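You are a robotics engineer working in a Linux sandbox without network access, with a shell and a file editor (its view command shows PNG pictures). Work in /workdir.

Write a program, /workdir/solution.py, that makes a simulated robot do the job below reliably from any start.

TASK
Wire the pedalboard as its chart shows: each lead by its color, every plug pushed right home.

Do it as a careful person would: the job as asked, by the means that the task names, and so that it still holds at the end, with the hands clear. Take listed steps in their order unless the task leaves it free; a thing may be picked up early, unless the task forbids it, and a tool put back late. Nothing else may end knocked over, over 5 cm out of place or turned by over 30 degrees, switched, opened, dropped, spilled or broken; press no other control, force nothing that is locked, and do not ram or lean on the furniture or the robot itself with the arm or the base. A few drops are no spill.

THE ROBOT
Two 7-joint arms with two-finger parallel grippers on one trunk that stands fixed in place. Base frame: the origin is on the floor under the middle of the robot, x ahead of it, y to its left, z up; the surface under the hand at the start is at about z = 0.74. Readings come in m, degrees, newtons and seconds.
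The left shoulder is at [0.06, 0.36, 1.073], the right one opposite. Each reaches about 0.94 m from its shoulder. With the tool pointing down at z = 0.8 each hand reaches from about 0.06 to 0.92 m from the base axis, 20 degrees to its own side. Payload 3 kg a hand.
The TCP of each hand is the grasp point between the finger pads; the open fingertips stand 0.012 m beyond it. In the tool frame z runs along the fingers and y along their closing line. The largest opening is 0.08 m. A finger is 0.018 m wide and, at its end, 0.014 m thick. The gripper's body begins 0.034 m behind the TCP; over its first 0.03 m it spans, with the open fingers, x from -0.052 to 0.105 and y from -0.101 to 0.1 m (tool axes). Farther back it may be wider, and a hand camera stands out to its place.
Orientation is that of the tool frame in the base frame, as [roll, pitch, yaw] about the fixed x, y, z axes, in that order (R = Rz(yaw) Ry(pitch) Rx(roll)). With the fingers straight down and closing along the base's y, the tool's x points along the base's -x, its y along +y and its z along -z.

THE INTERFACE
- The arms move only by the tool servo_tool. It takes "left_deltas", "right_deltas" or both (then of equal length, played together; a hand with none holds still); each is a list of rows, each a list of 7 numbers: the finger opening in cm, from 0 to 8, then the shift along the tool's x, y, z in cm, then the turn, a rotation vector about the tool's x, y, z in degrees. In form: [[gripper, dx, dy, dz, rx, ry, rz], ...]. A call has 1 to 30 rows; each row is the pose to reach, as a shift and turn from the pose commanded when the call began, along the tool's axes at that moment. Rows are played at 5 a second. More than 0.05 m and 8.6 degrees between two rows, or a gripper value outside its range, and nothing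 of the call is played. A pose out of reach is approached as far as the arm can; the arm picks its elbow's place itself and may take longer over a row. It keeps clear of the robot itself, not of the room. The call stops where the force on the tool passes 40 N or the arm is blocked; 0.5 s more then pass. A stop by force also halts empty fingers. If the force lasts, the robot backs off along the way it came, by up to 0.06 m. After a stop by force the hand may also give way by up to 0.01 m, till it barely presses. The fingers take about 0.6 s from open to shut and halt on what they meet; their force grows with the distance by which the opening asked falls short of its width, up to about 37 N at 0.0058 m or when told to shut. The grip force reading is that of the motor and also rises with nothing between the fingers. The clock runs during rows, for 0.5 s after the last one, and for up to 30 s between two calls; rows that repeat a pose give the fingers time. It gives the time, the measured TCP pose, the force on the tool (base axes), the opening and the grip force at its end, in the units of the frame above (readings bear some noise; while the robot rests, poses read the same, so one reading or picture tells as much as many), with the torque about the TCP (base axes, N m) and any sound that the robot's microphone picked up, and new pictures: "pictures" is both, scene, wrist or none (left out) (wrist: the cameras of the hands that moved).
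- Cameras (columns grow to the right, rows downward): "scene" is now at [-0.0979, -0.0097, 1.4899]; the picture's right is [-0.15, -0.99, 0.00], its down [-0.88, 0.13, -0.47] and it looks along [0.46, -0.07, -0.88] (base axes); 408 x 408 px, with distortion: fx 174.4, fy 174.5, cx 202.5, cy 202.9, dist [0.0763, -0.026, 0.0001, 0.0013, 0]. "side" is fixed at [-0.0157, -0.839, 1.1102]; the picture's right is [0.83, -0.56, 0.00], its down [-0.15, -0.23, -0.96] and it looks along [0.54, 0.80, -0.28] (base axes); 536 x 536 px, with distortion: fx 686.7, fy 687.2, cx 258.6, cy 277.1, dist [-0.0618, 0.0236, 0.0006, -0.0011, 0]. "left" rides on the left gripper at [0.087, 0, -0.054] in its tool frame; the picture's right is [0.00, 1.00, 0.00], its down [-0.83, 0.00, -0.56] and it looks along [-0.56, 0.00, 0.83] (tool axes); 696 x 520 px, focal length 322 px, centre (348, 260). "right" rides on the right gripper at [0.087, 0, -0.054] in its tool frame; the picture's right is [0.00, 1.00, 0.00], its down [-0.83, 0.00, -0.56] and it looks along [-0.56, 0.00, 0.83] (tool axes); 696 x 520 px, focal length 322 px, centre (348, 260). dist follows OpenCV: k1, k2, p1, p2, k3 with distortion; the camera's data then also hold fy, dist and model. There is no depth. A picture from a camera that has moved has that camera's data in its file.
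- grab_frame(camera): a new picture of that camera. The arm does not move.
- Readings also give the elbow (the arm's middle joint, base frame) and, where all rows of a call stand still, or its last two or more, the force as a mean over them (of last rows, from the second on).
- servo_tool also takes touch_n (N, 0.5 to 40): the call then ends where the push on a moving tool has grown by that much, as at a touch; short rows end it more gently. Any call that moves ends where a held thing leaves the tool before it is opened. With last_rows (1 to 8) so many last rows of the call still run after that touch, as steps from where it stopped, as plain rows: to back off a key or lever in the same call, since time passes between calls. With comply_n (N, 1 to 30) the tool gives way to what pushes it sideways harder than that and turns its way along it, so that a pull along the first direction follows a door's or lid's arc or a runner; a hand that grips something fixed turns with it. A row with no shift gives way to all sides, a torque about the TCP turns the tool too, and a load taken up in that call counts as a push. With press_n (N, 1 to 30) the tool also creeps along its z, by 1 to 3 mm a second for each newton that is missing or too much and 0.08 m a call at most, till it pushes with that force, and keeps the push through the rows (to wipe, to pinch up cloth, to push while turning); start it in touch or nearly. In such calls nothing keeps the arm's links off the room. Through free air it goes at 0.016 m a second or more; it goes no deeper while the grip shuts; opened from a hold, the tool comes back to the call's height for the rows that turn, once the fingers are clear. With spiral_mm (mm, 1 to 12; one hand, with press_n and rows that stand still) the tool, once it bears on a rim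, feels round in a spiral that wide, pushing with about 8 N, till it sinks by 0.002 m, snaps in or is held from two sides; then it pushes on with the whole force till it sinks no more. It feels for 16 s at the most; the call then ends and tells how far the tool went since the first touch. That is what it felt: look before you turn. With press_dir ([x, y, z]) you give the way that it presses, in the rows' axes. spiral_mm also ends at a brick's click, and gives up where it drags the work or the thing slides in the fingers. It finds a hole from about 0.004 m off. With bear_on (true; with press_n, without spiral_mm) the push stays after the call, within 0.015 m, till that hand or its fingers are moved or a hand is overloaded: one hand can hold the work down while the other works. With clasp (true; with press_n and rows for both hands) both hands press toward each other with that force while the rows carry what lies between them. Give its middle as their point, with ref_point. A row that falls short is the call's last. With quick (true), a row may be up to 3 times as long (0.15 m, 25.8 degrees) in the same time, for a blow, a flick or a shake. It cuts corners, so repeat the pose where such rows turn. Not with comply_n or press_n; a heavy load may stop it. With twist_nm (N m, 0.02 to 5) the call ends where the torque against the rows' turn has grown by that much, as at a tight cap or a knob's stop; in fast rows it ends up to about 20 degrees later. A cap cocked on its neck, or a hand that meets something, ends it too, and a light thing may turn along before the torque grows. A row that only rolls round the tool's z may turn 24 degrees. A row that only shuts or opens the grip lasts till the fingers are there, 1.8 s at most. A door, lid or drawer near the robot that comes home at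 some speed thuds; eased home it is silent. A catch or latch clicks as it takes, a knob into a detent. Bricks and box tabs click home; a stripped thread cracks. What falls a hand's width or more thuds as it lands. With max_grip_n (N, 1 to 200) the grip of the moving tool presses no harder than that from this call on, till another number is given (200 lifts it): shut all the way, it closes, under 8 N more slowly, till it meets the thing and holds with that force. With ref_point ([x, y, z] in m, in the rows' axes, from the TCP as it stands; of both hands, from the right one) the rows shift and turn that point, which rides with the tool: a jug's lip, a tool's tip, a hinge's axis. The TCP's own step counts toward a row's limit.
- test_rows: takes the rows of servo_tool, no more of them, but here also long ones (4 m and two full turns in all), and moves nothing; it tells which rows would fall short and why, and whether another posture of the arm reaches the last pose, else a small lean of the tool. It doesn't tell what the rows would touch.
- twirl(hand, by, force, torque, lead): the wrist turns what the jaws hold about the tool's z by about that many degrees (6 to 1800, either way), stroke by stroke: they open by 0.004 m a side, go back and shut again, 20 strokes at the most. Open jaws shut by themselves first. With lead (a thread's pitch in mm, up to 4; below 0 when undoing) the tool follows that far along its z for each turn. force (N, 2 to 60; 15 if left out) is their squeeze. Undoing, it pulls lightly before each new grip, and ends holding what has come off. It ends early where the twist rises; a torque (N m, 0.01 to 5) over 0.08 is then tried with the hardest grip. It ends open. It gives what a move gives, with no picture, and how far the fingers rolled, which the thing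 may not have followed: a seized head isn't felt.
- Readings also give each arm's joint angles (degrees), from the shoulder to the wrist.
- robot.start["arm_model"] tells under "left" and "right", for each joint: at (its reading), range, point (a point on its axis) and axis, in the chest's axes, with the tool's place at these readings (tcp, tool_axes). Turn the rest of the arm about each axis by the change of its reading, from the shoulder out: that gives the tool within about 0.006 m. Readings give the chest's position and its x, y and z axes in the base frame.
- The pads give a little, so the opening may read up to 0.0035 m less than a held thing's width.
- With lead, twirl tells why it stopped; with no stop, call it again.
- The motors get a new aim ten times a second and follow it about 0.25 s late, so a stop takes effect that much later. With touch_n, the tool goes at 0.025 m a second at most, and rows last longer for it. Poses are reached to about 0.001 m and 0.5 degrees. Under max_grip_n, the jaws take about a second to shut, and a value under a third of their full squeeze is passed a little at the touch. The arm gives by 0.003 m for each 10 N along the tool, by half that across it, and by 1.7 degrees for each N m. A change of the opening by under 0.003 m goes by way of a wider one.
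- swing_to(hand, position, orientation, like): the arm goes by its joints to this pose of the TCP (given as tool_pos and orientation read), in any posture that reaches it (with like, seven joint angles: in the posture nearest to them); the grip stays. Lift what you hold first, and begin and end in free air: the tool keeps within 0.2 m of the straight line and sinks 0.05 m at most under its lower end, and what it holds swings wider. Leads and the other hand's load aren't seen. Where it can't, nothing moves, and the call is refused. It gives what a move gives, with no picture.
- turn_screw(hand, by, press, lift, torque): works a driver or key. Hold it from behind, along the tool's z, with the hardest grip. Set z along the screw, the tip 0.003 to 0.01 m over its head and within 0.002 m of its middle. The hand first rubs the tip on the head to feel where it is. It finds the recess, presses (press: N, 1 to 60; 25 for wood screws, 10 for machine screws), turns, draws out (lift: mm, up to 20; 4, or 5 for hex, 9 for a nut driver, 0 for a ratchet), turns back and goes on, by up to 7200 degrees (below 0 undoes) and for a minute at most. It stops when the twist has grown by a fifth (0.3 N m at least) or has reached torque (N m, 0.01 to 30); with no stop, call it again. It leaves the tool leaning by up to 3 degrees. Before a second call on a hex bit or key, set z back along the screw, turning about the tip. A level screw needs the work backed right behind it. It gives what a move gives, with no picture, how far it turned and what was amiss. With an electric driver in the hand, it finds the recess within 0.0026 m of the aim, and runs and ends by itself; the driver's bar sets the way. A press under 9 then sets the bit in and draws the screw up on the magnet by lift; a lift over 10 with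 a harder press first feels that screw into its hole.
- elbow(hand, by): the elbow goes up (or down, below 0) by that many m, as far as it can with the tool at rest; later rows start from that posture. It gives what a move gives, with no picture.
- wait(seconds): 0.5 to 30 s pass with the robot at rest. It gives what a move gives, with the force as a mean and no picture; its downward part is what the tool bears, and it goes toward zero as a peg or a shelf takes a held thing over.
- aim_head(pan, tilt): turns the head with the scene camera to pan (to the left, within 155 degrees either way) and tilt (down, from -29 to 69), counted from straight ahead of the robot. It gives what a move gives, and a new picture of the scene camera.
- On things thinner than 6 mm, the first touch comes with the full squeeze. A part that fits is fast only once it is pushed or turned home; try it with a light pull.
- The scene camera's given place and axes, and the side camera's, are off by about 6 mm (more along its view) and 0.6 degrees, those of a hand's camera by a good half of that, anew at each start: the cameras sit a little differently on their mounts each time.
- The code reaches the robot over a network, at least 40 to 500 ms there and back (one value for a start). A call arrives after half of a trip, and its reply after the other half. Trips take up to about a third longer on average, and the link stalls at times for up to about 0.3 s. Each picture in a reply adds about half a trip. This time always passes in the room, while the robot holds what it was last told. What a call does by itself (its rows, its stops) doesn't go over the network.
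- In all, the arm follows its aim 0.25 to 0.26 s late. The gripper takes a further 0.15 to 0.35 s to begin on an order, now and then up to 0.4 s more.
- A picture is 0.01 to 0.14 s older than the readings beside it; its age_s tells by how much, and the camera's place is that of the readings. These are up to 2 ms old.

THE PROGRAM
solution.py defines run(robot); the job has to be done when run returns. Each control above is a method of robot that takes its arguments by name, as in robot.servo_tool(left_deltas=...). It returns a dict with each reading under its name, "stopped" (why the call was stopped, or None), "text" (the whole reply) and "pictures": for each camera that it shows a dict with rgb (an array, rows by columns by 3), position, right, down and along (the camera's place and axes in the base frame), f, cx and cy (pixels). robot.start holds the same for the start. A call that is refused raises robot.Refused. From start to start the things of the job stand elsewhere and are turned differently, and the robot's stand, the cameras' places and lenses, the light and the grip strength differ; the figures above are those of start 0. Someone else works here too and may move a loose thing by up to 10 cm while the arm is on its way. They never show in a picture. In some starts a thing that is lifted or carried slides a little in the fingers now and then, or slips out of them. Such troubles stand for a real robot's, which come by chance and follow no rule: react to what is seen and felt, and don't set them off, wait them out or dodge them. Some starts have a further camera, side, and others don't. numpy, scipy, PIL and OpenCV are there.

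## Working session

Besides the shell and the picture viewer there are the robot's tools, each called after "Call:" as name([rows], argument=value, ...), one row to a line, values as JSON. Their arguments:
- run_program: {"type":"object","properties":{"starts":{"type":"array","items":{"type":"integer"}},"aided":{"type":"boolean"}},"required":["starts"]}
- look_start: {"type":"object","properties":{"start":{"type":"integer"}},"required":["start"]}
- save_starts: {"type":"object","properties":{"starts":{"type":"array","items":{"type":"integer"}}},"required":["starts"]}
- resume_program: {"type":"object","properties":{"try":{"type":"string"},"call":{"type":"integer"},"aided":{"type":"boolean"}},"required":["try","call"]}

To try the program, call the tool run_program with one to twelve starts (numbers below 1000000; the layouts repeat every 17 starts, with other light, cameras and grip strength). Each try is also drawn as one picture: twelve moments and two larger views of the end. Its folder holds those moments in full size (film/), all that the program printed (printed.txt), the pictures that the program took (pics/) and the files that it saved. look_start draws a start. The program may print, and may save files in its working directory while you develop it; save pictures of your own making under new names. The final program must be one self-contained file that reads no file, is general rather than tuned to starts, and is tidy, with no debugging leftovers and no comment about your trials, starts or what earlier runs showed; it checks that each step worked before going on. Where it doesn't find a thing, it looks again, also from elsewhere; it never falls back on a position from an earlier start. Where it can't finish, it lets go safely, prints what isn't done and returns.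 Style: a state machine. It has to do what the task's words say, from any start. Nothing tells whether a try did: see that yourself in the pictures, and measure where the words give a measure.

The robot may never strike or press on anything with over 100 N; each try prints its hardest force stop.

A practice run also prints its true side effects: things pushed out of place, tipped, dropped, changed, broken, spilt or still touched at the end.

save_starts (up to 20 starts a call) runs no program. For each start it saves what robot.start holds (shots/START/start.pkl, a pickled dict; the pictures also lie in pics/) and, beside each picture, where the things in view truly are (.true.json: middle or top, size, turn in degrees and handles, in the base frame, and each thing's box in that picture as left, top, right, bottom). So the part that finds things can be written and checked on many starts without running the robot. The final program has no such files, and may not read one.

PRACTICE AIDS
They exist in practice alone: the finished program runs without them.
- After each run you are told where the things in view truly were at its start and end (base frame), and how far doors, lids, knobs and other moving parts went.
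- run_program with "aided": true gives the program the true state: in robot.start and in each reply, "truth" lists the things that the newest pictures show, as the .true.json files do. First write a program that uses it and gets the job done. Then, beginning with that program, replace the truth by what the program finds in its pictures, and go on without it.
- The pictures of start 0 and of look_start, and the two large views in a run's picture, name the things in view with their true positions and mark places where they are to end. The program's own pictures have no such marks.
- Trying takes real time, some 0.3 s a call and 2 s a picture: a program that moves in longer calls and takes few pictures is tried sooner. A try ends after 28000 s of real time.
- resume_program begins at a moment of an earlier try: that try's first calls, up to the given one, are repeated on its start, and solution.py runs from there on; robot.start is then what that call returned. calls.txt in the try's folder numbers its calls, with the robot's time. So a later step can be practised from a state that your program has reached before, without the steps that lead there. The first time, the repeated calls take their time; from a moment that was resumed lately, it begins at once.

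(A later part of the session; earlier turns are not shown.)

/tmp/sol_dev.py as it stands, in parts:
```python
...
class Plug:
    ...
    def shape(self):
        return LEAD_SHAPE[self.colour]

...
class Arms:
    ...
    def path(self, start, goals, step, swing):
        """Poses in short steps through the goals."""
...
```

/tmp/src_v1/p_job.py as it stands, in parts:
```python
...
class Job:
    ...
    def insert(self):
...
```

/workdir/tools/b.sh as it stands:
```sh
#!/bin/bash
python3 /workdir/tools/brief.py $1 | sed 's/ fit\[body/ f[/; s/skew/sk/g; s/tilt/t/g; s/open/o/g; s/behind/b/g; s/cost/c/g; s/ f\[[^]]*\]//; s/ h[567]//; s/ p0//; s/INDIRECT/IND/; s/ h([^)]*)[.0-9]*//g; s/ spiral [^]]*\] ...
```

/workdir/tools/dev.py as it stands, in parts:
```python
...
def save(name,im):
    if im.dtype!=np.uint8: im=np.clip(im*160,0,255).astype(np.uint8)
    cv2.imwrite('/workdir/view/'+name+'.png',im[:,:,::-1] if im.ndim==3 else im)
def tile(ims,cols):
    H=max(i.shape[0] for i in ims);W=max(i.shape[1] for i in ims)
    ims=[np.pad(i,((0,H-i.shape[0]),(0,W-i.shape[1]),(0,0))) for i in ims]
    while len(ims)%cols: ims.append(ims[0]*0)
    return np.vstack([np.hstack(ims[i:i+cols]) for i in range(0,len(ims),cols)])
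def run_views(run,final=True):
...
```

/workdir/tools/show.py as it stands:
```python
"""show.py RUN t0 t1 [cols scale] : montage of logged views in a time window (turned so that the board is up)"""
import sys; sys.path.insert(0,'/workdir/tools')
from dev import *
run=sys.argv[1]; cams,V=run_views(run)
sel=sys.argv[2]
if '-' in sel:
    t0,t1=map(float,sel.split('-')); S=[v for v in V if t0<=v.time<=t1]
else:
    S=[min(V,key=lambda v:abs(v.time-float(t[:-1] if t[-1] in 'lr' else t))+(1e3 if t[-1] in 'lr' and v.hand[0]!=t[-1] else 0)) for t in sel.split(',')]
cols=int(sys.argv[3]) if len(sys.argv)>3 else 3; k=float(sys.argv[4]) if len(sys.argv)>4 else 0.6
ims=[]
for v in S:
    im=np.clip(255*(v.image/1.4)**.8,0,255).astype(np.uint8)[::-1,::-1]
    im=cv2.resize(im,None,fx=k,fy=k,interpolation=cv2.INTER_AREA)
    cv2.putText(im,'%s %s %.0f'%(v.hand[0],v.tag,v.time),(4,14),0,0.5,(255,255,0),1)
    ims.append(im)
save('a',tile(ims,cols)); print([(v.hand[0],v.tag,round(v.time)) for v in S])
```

View /workdir/view/a.png

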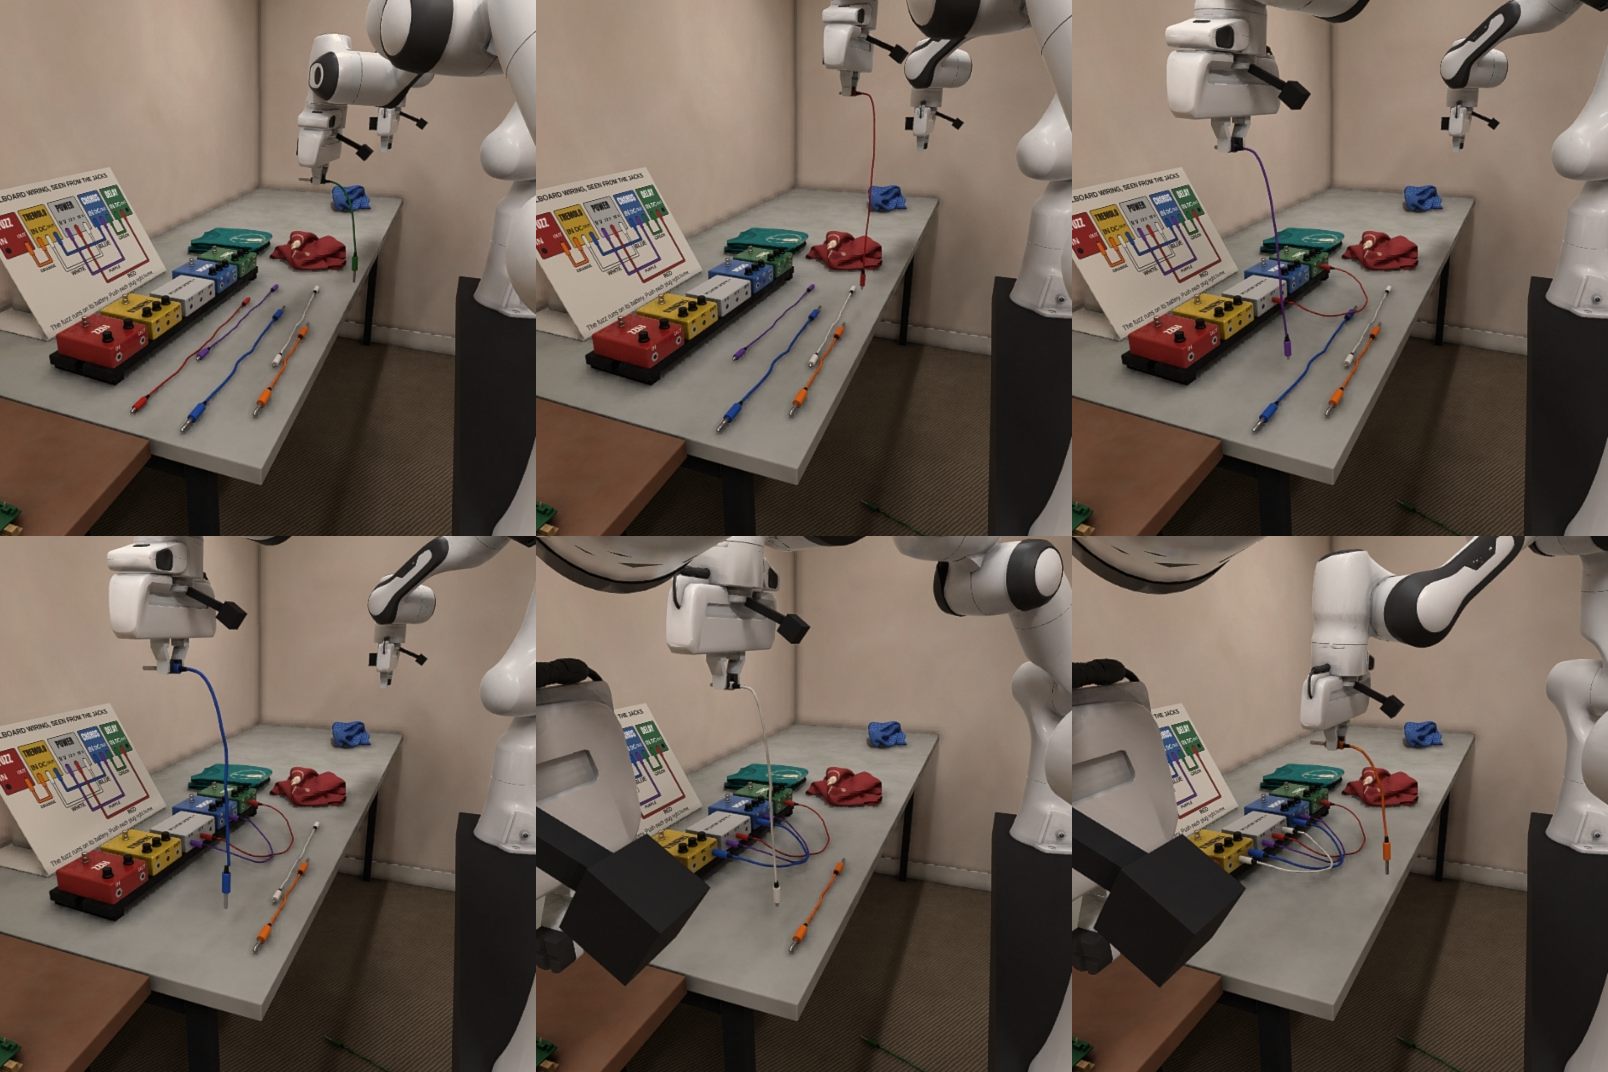

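```bash
cd /workdir; python3 tools/show.py 018_start50 141l,148l,164l,1089r,1096r,1111r 3 0.75; awk '$2>138 && $2<200' runs/018_start50/calls.txt | tr '\n' ';'
```

```text
[('l', 'line_up', 144), ('l', 'line_up', 151), ('l', 'line_up', 164), ('r', 'line_up', 1092), ('r', 'line_up', 1099), ('r', 'line_up', 1111)]
39 141.1 s servo_tool;40 144.2 s servo_tool;41 147.3 s servo_tool;42 148.5 s servo_tool;43 150.7 s servo_tool;44 153.7 s servo_tool;45 155.0 s servo_tool;46 157.1 s servo_tool;47 160.1 s servo_tool;48 161.5 s servo_tool;49 163.6 s servo_tool;50 166.7 s servo_tool;51 174.6 s servo_tool;52 179.0 s servo_tool;53 181.1 s servo_tool;54 187.9 s servo_tool;55 191.0 s swing_to;56 194.0 s swing_to;57 196.4 s servo_tool;
```

View /workdir/view/a.png

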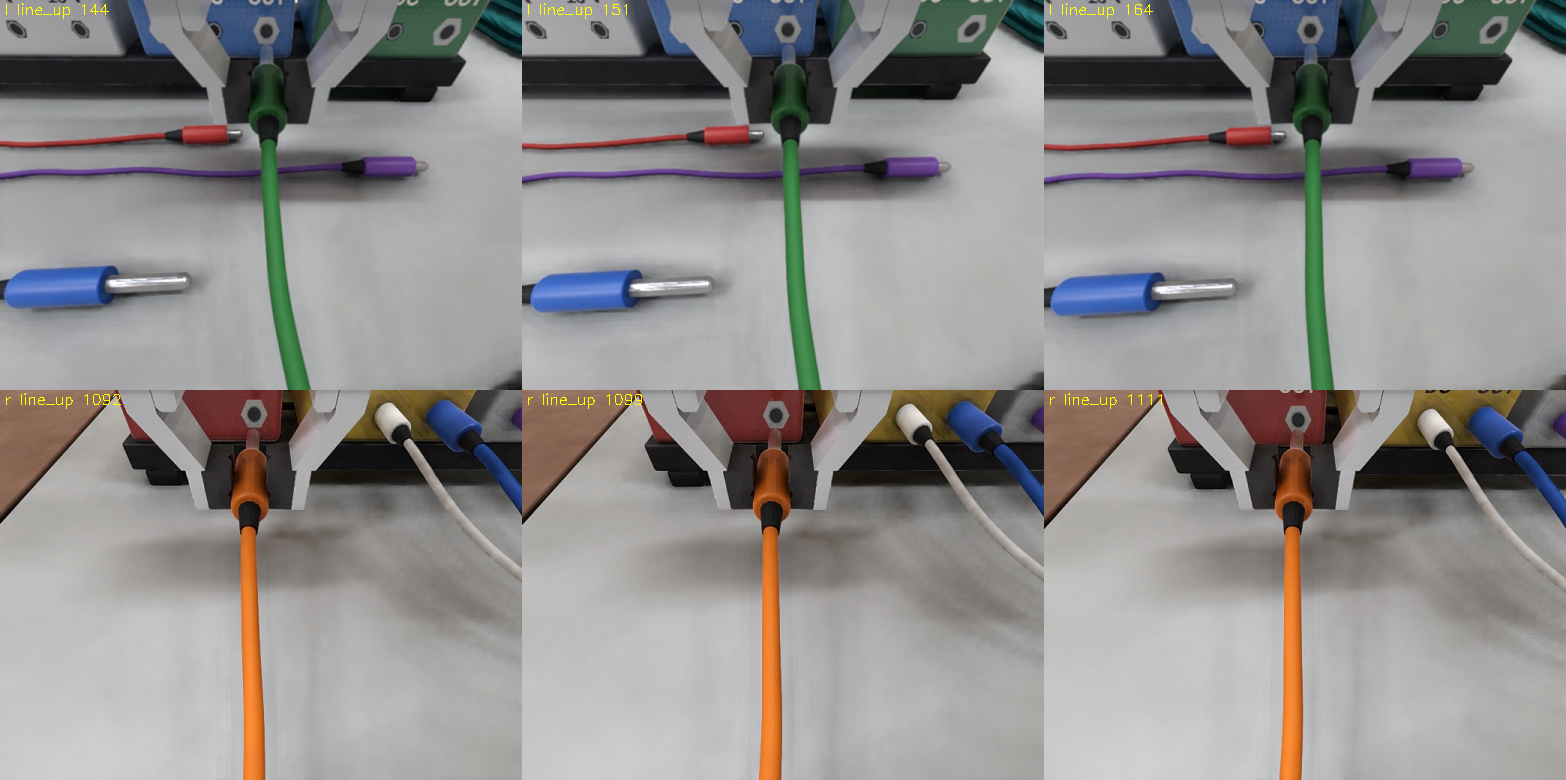

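```bash
cd /workdir; ls runs/018_start50/film; python3 tools/show.py 018_start50 185-190 1 0.6 >/dev/null; cp view/a.png view/b.png; python3 - <<'E'
import sys; sys.path.insert(0,'/workdir/tools')
from dev import *
fs=sorted(glob.glob('/workdir/runs/018_start50/film/*.png'))
ims=[cv2.imread(f)[:,:,::-1] for f in fs]; print([i.shape for i in ims])
cams,V=run_views('018_start50')
w=[v.rgb for v in V if v.tag=='withdraw' and (180<v.time<195 or 1120<v.time<1145)]
save('a',tile([cv2.resize(i,None,fx=500/i.shape[0],fy=500/i.shape[0]) for i in [ims[1],ims[2],ims[10]]+w],3))
E
```

```text
00_0s.png
01_30s.png
02_75s.png
03_104s.png
04_160s.png
05_281s.png
06_361s.png
07_520s.png
08_644s.png
09_809s.png
10_1137s.png
11_1199s.png
[(400, 640, 3), (400, 640, 3), (400, 640, 3), (400, 640, 3), (400, 640, 3), (400, 640, 3), (400, 640, 3), (400, 640, 3), (400, 640, 3), (400, 640, 3), (400, 640, 3), (400, 640, 3)]
```

View /workdir/view/a.png

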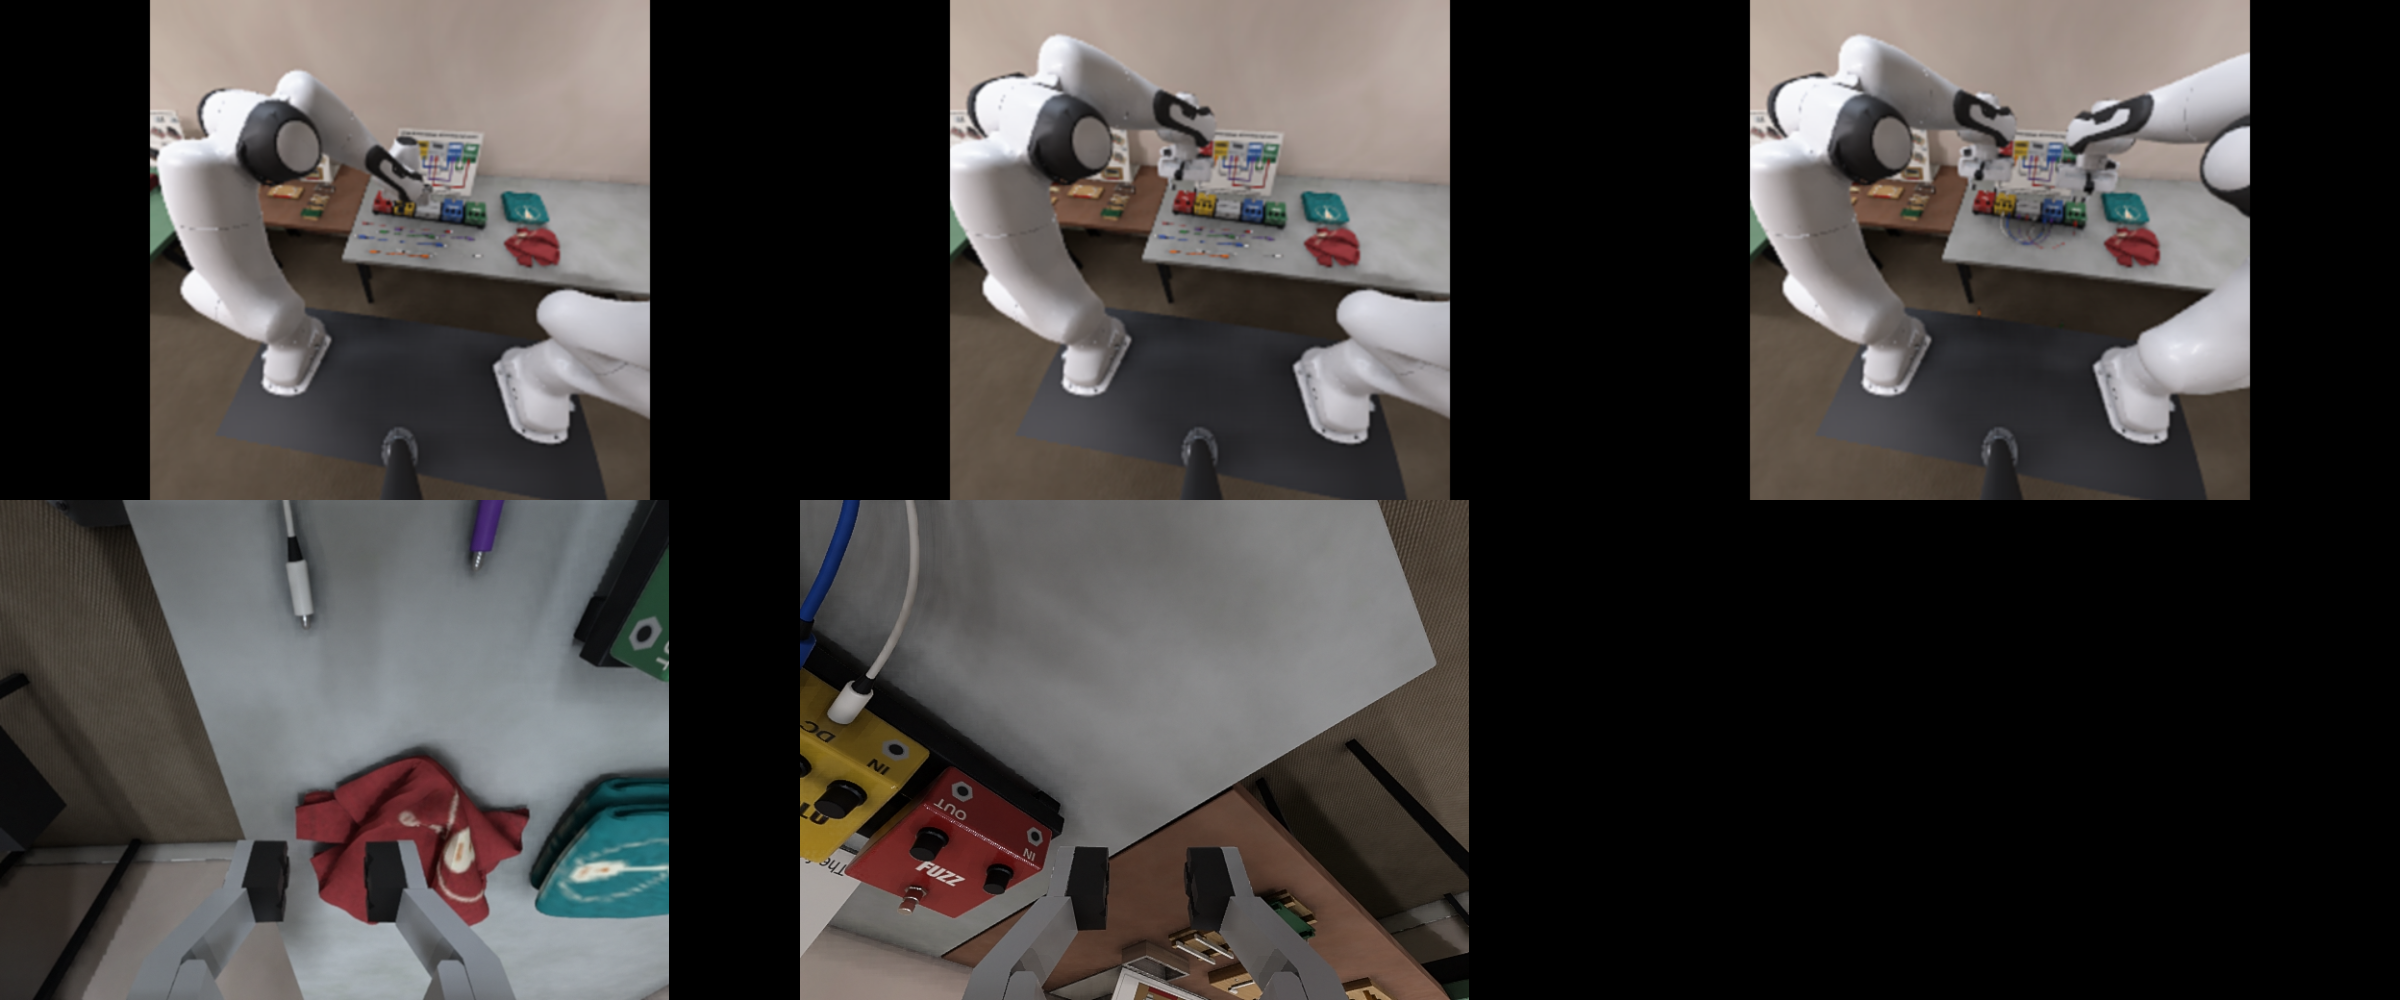

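```bash
cd /workdir; python3 - <<'E'
import sys; sys.path.insert(0,'/workdir/tools')
from dev import *
im=cv2.imread('/workdir/runs/018_start50/film/04_160s.png')[:,:,::-1]
save('a',cv2.resize(np.ascontiguousarray(im[130:280,250:450]),None,fx=5,fy=5,interpolation=cv2.INTER_CUBIC))
E
for s in 43 44 48 49 36 40 37 46 38; do tools/b.sh 018_start$s 230; done
```

```text
##### 018_start43
 58: L green 10 (d110 y178 yaw95 s0.98) [sk0 z14 c0.3] shut 12.3 P31/14*
 159: L green 11 (d243 y-164 yaw-175 s1.00) [sk0 z14 c0.0] shut 12.4 P31/21*
 231: L purple 9 (d73 y55 yaw91 s1.00) [sk64 z14 c2.6] shut 9.9 sp snap P9/17
 329: L purple 5 (d131 y149 yaw84 s0.95) [sk0 z14 c0.0] shut 10.0 sp snap P9/15
 398: R red 12 (d80 y-377 yaw-85 s1.00) [sk0 z14 c0.0] shut 9.6 P10/21*
 510: R red 6 (d204 y89 yaw94 s1.00) [sk0 z17 c2.5] shut 9.6 P10/21*
 574: L blue 4 (d176 y189 yaw97 s1.00) [sk0 z14 c0.0] shut 12.5 P31/21*
 684: L blue 8 (d227 y-155 yaw-99 s1.00) [sk0 z14 c0.0] shut 12.3 P31/15*
 757: L white 7 (d167 y-348 yaw-83 s0.99) [sk12 z14 c0.5] shut 9.5 P10/21*
 872: L white 3 (d109 y231 yaw78 s0.98) [sk0 z14 c0.3] shut 9.9 P9/24*
 937: L orange 1 (d202 y-74 yaw-89 s1.00) [sk0 z14 c0.0] shut 12.1 P31/13*
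 1020: R orange 2 IND (d244 y187 yaw182 s1.00) [sk-24 z14 c1.0] shut 12.1 LAY_DOWN place [-180. 75.] -90.0 1.7
 1087: L orange 2 (d184 y73 yaw-112 s1.00) [sk0 z14 c0.0] shut 12.3 P31/21*
 seats{3: 1.8} end 1158
##### 018_start44
 58: L green 11 (d73 y-32 yaw-92 s1.00) [sk-64 z17 c4.1] shut 12.2 P31/11*
 127: R green 10 (d147 y-51 h4 yaw90 s1.00) [sk0 z15 c1.5] shut 12.4 P31/13*
 192: R purple 9 (d74 y-316 yaw-95 s0.97) [sk0 z14 c0.0] shut 9.9 P10/21*
 262: L purple 5 (d56 y27 yaw85 s1.00) [sk64 t14 o68 b-3 z15 c2.9] down True [-0.2 -0.3 0.3] [1.3 0.3 0.5] shut 10.3 sp snap P8/21
 327: L red 12 (d124 y233 h4 yaw72 s1.00) [sk0 z13 c0.0] shut 10.1 sp snap P9/18
 429: L red 6 (d115 y121 h4 yaw84 s1.00) [sk0 z13 c0.0] shut 10.3 sp snap P9/17
 seats{5: 1.8} 498: L blue 4 (d174 y189 h4 yaw94 s1.00) [sk0 z13 c0.0] down True [-0.3 0.8 0.3] [-0.2 0.1 0.6] shut 12.6 P31/18*
 seats{5: 1.8} 597: L blue 8 (d220 y-149 h4 yaw-91 s1.00) [sk0 z15 c1.5] shut 12.2 P31/18*
 662: L white 7 (d187 y-229 h4 yaw-93 s0.92) [sk0 z13 c0.0] shut 10.3 P10/20*
 seats{5: 2.0} 776: L white 3 (d135 y229 h4 yaw88 s0.98) [sk0 z13 c0.0] down True [-0. -0.4 0.3] [-0.8 -0.1 0.9] shut 10.0 P10/21*
 seats{5: 1.8} 844: L orange 1 (d212 y192 h4 yaw97 s1.00) [sk0 z13 c0.0] !! move failed in move _split stopped in row 9 (left hand): the force on the tool passed its limit at 40 N (the readings are from after the stop); the down T
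 seats{5: 1.8} 928: R orange 2 IND (d245 y184 h4 yaw185 s0.99) [sk-24 z13 c1.0] shut 12.4 LAY_DOWN place [-170. 75.] -90.0 1.8
 995: L orange 2 (d175 y69 yaw-109 s1.00) [sk0 z14 c0.0] shut 12.5 P31/15*
 end 1061
##### 018_start48
 61: L red 12 (d71 y-288 yaw-76 s0.99) [sk34 z14 c1.4] shut 10.2 P11/17*
 181: L red 6 (d154 y112 yaw89 s0.99) [sk0 z17 c2.5] down True [-0.3 0.1 0.9] [0.5 0.7 0.8] shut 9.8 P11/17*
 248: L green 10 (d120 y204 yaw97 s0.98) [sk0 z14 c0.0] shut 12.6 P31/17*
 348: L green 11 (d242 y-169 yaw-172 s1.00) [sk0 z14 c0.0] shut 12.5 P30/16*
 419: R purple 9 (d99 y91 yaw99 s1.00) [sk-34 z14 c1.7] shut 10.0 P10/16*
 515: L purple 5 (d59 y144 yaw60 s1.00) [sk34 t14 o39 b1 z16 c1.7] shut 10.2 P10/21*
 578: L blue 8 (d192 y256 yaw97 s0.99) [sk0 z14 c0.0] shut 12.4 P31/16*
 680: R blue 4 (d180 y48 yaw50 s1.00) [sk12 z14 c0.7] shut 12.5 P30/16*
 748: L white 7 (d166 y-298 yaw-83 s0.97) [sk0 z14 c0.0] shut 9.9 P11/17*
 863: L white 3 (d123 y227 yaw82 s0.93) [sk0 z14 c0.0] shut 10.2 P11/17*
 929: L orange 1 (d217 y-43 yaw-84 s1.00) [sk0 z14 c0.0] shut 12.8 P31/12*
 1013: R orange 2 IND (d242 y167 yaw193 s0.99) [sk0 z14 c0.0] shut 12.4 LAY_DOWN place [-180. 75.] -90.0 1.5
 1076: L orange 2 (d183 y74 yaw-113 s0.99) [sk0 z14 c0.0] shut 12.8 P31/14 P34/15*
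 end 1147
##### 018_start49
 57: L green 10 (d64 y261 yaw86 s0.97) [sk64 z14 c2.6] shut 12.4 sp P30/14*
 162: L green 11 (d244 y-156 yaw-178 s1.00) [sk0 z14 c0.0] shut 12.3 P30/16*
 231: R purple 5 IND (d28 y96 yaw82 s1.00) [rake sk0 t24 o0 b39 z16 c4.5] cable 0.65 [-0.5 0. 0.] RAKE
 267: L purple 5 (d108 y-245 yaw-102 s0.92) [sk0 z14 c0.8] shut 9.7 P10/19*
 358: R purple 5 (d12 y38 h46 yaw0 s0.00) [seated sk0 z50 c0.0] shut 10.1 sp snap P8/18
 448: R purple 5 (d12 y38 h46 yaw0 s0.00) [seated sk0 z50 c0.0] shut 9.8 sp snap P8/15
 538: R purple 5 (d12 y38 h46 yaw0 s0.00) [seated sk0 z50 c0.0] shut 9.8 P9/21*
 623: L red 6 (d103 y288 yaw68 s1.00) [sk12 z14 c0.5] shut 9.8 sp snap P9/17
 739: R red 12 (d43 y-278 yaw-44 s0.98) [sk-51 t24 o52 b-1 z16 c2.7] shut 9.3 sp snap P9/20
 804: L blue 8 (d112 y-125 yaw-77 s1.00) [sk0 z14 c0.3] shut 12.5 P30/17*
 906: R blue 4 (d246 y131 yaw101 s1.00) [sk12 z14 c0.5] !! swing refused right it found no way there; nothing moved shut 12.1 P30/13*
 970: L white 7 (d172 y-236 yaw-94 s0.99) [sk-34 z14 c1.6] shut 9.7 LAY_DOWN place [-150. -255.] -70.0 0.3
 1020: L purple 9 (d240 y-186 yaw-304 s0.79) [sk-51 z14 c2.5] FAILED
 1046: L purple 9 (d239 y-186 yaw-114 s0.99) [sk-24 z14 c1.3] shut 9.8 P10/18*
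 1110: L white 7 (d150 y-257 yaw-69 s0.94) [sk0 z14 c0.0] shut 9.8 P10/21*
 1222: L white 3 (d117 y229 yaw78 s0.96) [sk0 z14 c0.0] shut 10.0 P10/22*
 1286: L orange 1 (d188 y6 yaw-95 s1.00) [sk0 z14 c0.6] shut 12.4 sp P31/12*
 1366: R orange 2 IND (d245 y189 yaw182 s1.00) [sk-34 z14 c1.4] shut 12.1 LAY_DOWN place [-170. 75.] -90.0 1.7
 1430: L orange 2 (d173 y70 yaw-105 s1.00) [sk0 z14 c0.0] shut 12.4 P32/13*
 end 1491
##### 018_start36
 66: L green 10 (d67 y258 yaw87 s0.99) [sk64 z14 c2.6] !! move failed in move _split stopped in row 1 (left hand): the held thing left the tool; the commanded pose is now the measured one {'left': array([- shut 12.4 P31/17*
 182: L green 11 (d242 y-160 yaw-179 s0.99) [sk0 z14 c0.0] shut 12.6 P31/18*
 262: R purple 5 (d232 y-40 yaw168 s1.00) [sk0 z14 c0.0] shut 10.2 P10/20*
 377: L purple 9 (d190 y-214 yaw-100 s0.95) [sk0 z14 c0.0] shut 9.6 P10/23*
 457: L blue 4 (d135 y292 yaw80 s1.00) [sk0 z14 c0.0] shut 12.2 P30/17*
 578: L blue 8 (d246 y-149 yaw-116 s1.00) [sk0 z14 c0.3] shut 12.0 P31/15*
 657: R red 6 (d138 y162 yaw101 s0.99) [sk-64 z14 c2.6] shut 9.8 LAY_DOWN place [-140. 210.] 90.0 1.1
 716: L red 6 (d140 y211 yaw93 s1.00) [sk0 z14 c0.0] shut 9.7 P10/18*
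 842: R red 12 (d215 y-185 yaw-60 s0.99) [sk0 z14 c0.0] shut 9.7 P9/24*
 921: R white 7 (d161 y-182 yaw-92 s0.97) [sk0 z14 c0.0] shut 10.0 P10/22*
 999: L white 3 (d164 y170 yaw67 s0.99) [sk0 z14 c0.0] shut 9.7 P10/21*
 1076: L orange 1 (d213 y316 yaw87 s1.00) [sk0 z14 c0.0] shut 12.2 sp P30/16*
 1160: L orange 2 (d245 y191 yaw-179 s0.99) [sk-43 z14 c1.7] shut 12.2 P30/21*
 end 1245
##### 018_start40
 63: R green 11 IND (d48 y22 yaw-92 s1.00) [rake sk0 t24 o0 b43 z16 c4.5] cable 0.83 [-0.5 0. 0.] RAKE
 106: L green 11 (d109 y22 yaw-97 s1.00) [sk0 z17 c2.0] shut 12.1 P31/11*
 189: R green 10 (d186 y-81 yaw116 s1.00) [sk-34 z17 c2.9] shut 12.4 P31/17*
 257: L red 6 (d84 y285 yaw79 s1.00) [sk43 z14 c1.8] down True [-0.7 -0.5 11.] [-0.1 -0.4 -0.1] FAILED
 293: R red 6 (d84 y285 yaw79 s1.00) [sk-43 z14 c1.9] shut 9.7 P9/23*
 420: R red 12 (d171 y-319 yaw-88 s0.95) [sk0 z14 c0.0] shut 9.6 sp snap P10/14
 492: R purple 5 (d104 y105 yaw90 s1.00) [sk34 z14 c1.4] shut 10.0 sp snap P9/17
 606: R purple 9 (d160 y-222 yaw-91 s0.99) [sk0 z14 c0.0] shut 9.7 P11/16*
 674: R blue 8 (d150 y275 yaw88 s1.00) [sk0 z14 c0.0] shut 12.2 P31/18*
 773: R blue 4 (d202 y36 yaw49 s1.00) [sk0 z17 c1.5] shut 12.1 P31/14*
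 844: R orange 1 (d202 y212 yaw90 s1.00) [sk0 z14 c0.0] shut 12.1 P31/17*
 916: L orange 2 (d205 y85 yaw-128 s1.00) [sk0 z14 c0.0] shut 12.2 P30/19*
 985: R white 3 (d234 y114 yaw89 s1.00) [sk0 z14 c0.0] shut 9.6 P10/16*
 1059: L white 7 (d221 y-125 yaw-112 s1.00) [sk0 z14 c0.0] shut 9.8 P10/16*
 end 1132
##### 018_start37
 62: L green 11 (d65 y305 yaw86 s0.99) [sk-12 z15 c0.5] shut 12.5 P31/14*
 152: L green 10 IND (d245 y-183 yaw-185 s1.00) [sk0 z14 c0.0] shut 12.5 LAY_DOWN place [-160. -105.] 90.0 2.1
 211: R green 10 (d174 y-80 yaw101 s1.00) [sk0 z17 c1.5] shut 12.0 P31/14*
 276: L purple 5 (d56 y160 yaw91 s1.00) [sk64 t24 o68 b-3 z17 c3.2] shut 10.0 P11/18*
 391: L purple 9 (d135 y-230 yaw-86 s0.98) [sk0 z14 c0.4] shut 10.1 P10/16*
 456: L red 6 (d82 y226 yaw71 s1.00) [sk34 z14 c1.6] shut 10.2 sp snap P9/20
 575: R red 12 (d111 y-333 yaw-81 s0.94) [sk0 z14 c0.0] shut 9.9 sp snap P9/17
 646: L blue 8 (d119 y307 yaw89 s1.00) [sk0 z15 c0.0] shut 12.3 P31/15*
 747: R blue 4 (d208 y44 yaw65 s1.00) [sk-43 z17 c3.5] shut 6.6 LAY_DOWN place [-140. 150.] 50.0 1.5
 800: R blue 4 (d147 y153 yaw66 s1.00) [sk0 z15 c0.0] shut 12.5 P30/15*
 869: R white 3 (d143 y88 yaw73 s1.00) [sk0 z15 c0.0] shut 9.9 sp snap P9/14
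 939: L white 7 (d207 y-132 yaw-109 s0.99) [sk0 z15 c0.0] shut 10.1 P10/17*
 1011: L orange 1 (d203 y3 yaw-85 s1.00) [sk0 z14 c0.0] shut 12.0 sp P30/15 P33/14*
 1099: R orange 2 IND (d246 y189 yaw184 s0.96) [sk-43 z14 c1.7] shut 12.1 LAY_DOWN place [-170. 75.] -90.0 1.8
 1164: L orange 2 (d173 y72 yaw-106 s1.00) [sk0 z15 c0.0] shut 12.5 P31/13*
 end 1231
##### 018_start46
 56: L green 10 (d67 y224 yaw87 s0.99) [sk64 z14 c2.6] shut 12.3 P31/15*
 161: L green 11 (d242 y-158 yaw-179 s0.99) [sk0 z15 c0.0] shut 12.4 P31/16*
 232: L purple 5 (d63 y97 yaw87 s1.00) [sk58 t14 o62 b-2 z16 c2.8] shut 10.2 sp snap P9/16
 340: L purple 9 (d181 y-220 yaw-99 s0.98) [sk0 z17 c2.5] shut 10.2 P11/18*
 406: L blue 4 (d138 y264 yaw77 s0.99) [sk0 z15 c0.0] shut 12.3 P30/18*
 474: L blue 8 (d170 y-140 yaw-59 s1.00) [sk0 z17 c1.5] down True [0.5 -0.4 2.1] [-0.5 0.1 1.] shut 12.3 sp P30/14*
 545: R white 3 (d169 y26 yaw97 s1.00) [sk0 z15 c0.6] shut 9.7 sp snap P10/16
 621: L white 7 (d158 y-109 yaw-68 s0.99) [sk0 z17 c3.0] shut 9.9 P11/16*
 687: R red 6 (d148 y156 yaw101 s1.00) [sk0 z15 c0.0] shut 9.9 P11/17*
 800: R red 12 (d178 y-327 yaw-94 s1.00) [sk0 z14 c0.0] shut 10.1 sp snap P10/14
 870: R orange 1 (d211 y210 yaw89 s0.99) [sk0 z14 c0.0] shut 12.6 P28/16 P32/14
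 seats{1: 1.8} 940: L orange 1 (d17 y194 h46 yaw0 s0.00) [seated sk0 z50 c0.0] shut 12.6 P30/15*
 978: R orange 2 IND (d247 y201 yaw178 s0.92) [sk-12 z15 c0.5] shut 12.2 LAY_DOWN place [-170. 75.] -90.0 1.8
 1042: L orange 2 (d178 y67 yaw-109 s1.00) [sk0 z14 c0.0] shut 12.5 P31/18*
 end 1108
##### 018_start38
 62: R green 11 (d116 y61 yaw-91 s1.00) [sk0 z14 c0.0] shut 12.3 P31/11*
 144: R green 10 (d190 y-80 yaw119 s1.00) [sk0 z17 c2.3] shut 12.1 P31/21*
 213: L purple 5 IND (d56 y89 yaw94 s1.00) [rake sk0 t24 o0 b39 z16 c4.5] cable 0.70 [0. 0. 0.] RAKE
 248: R purple 5 (d115 y89 yaw85 s1.00) [sk0 z17 c2.5] shut 9.7 P10/18*
 352: R purple 9 (d161 y-230 yaw-99 s0.98) [sk0 z14 c0.0] shut 9.9 P11/19*
 421: R red 6 (d104 y-131 yaw-83 s0.91) [sk-12 t24 o23 b2 z16 c1.6] shut 9.9 sp snap P10/10
 532: L red 6 (d12 y-0 h46 yaw0 s0.00) [seated sk0 z50 c0.0] shut 10.0 P9/18*
 620: R red 12 (d212 y-154 yaw-75 s1.00) [sk0 z17 c2.5] shut 10.0 P9/20*
 689: R blue 8 (d178 y271 yaw95 s1.00) [sk0 z14 c0.0] shut 12.6 P30/16*
 789: R blue 4 (d155 y154 yaw66 s1.00) [sk0 z14 c0.0] shut 12.3 P31/14*
 856: R white 3 (d191 y132 yaw87 s1.00) [sk0 z14 c0.0] shut 9.7 P10/18*
 926: L white 7 (d208 y-131 yaw-108 s1.00) [sk0 z14 c0.0] shut 9.6 P10/23*
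 997: L orange 1 (d245 y-48 yaw-94 s1.00) [sk0 z15 c0.0] shut 12.1 P30/18*
 1083: L orange 2 (d244 y190 yaw-178 s1.00) [sk-24 z15 c1.0] shut 12.5 P31/12*
 end 1157
```

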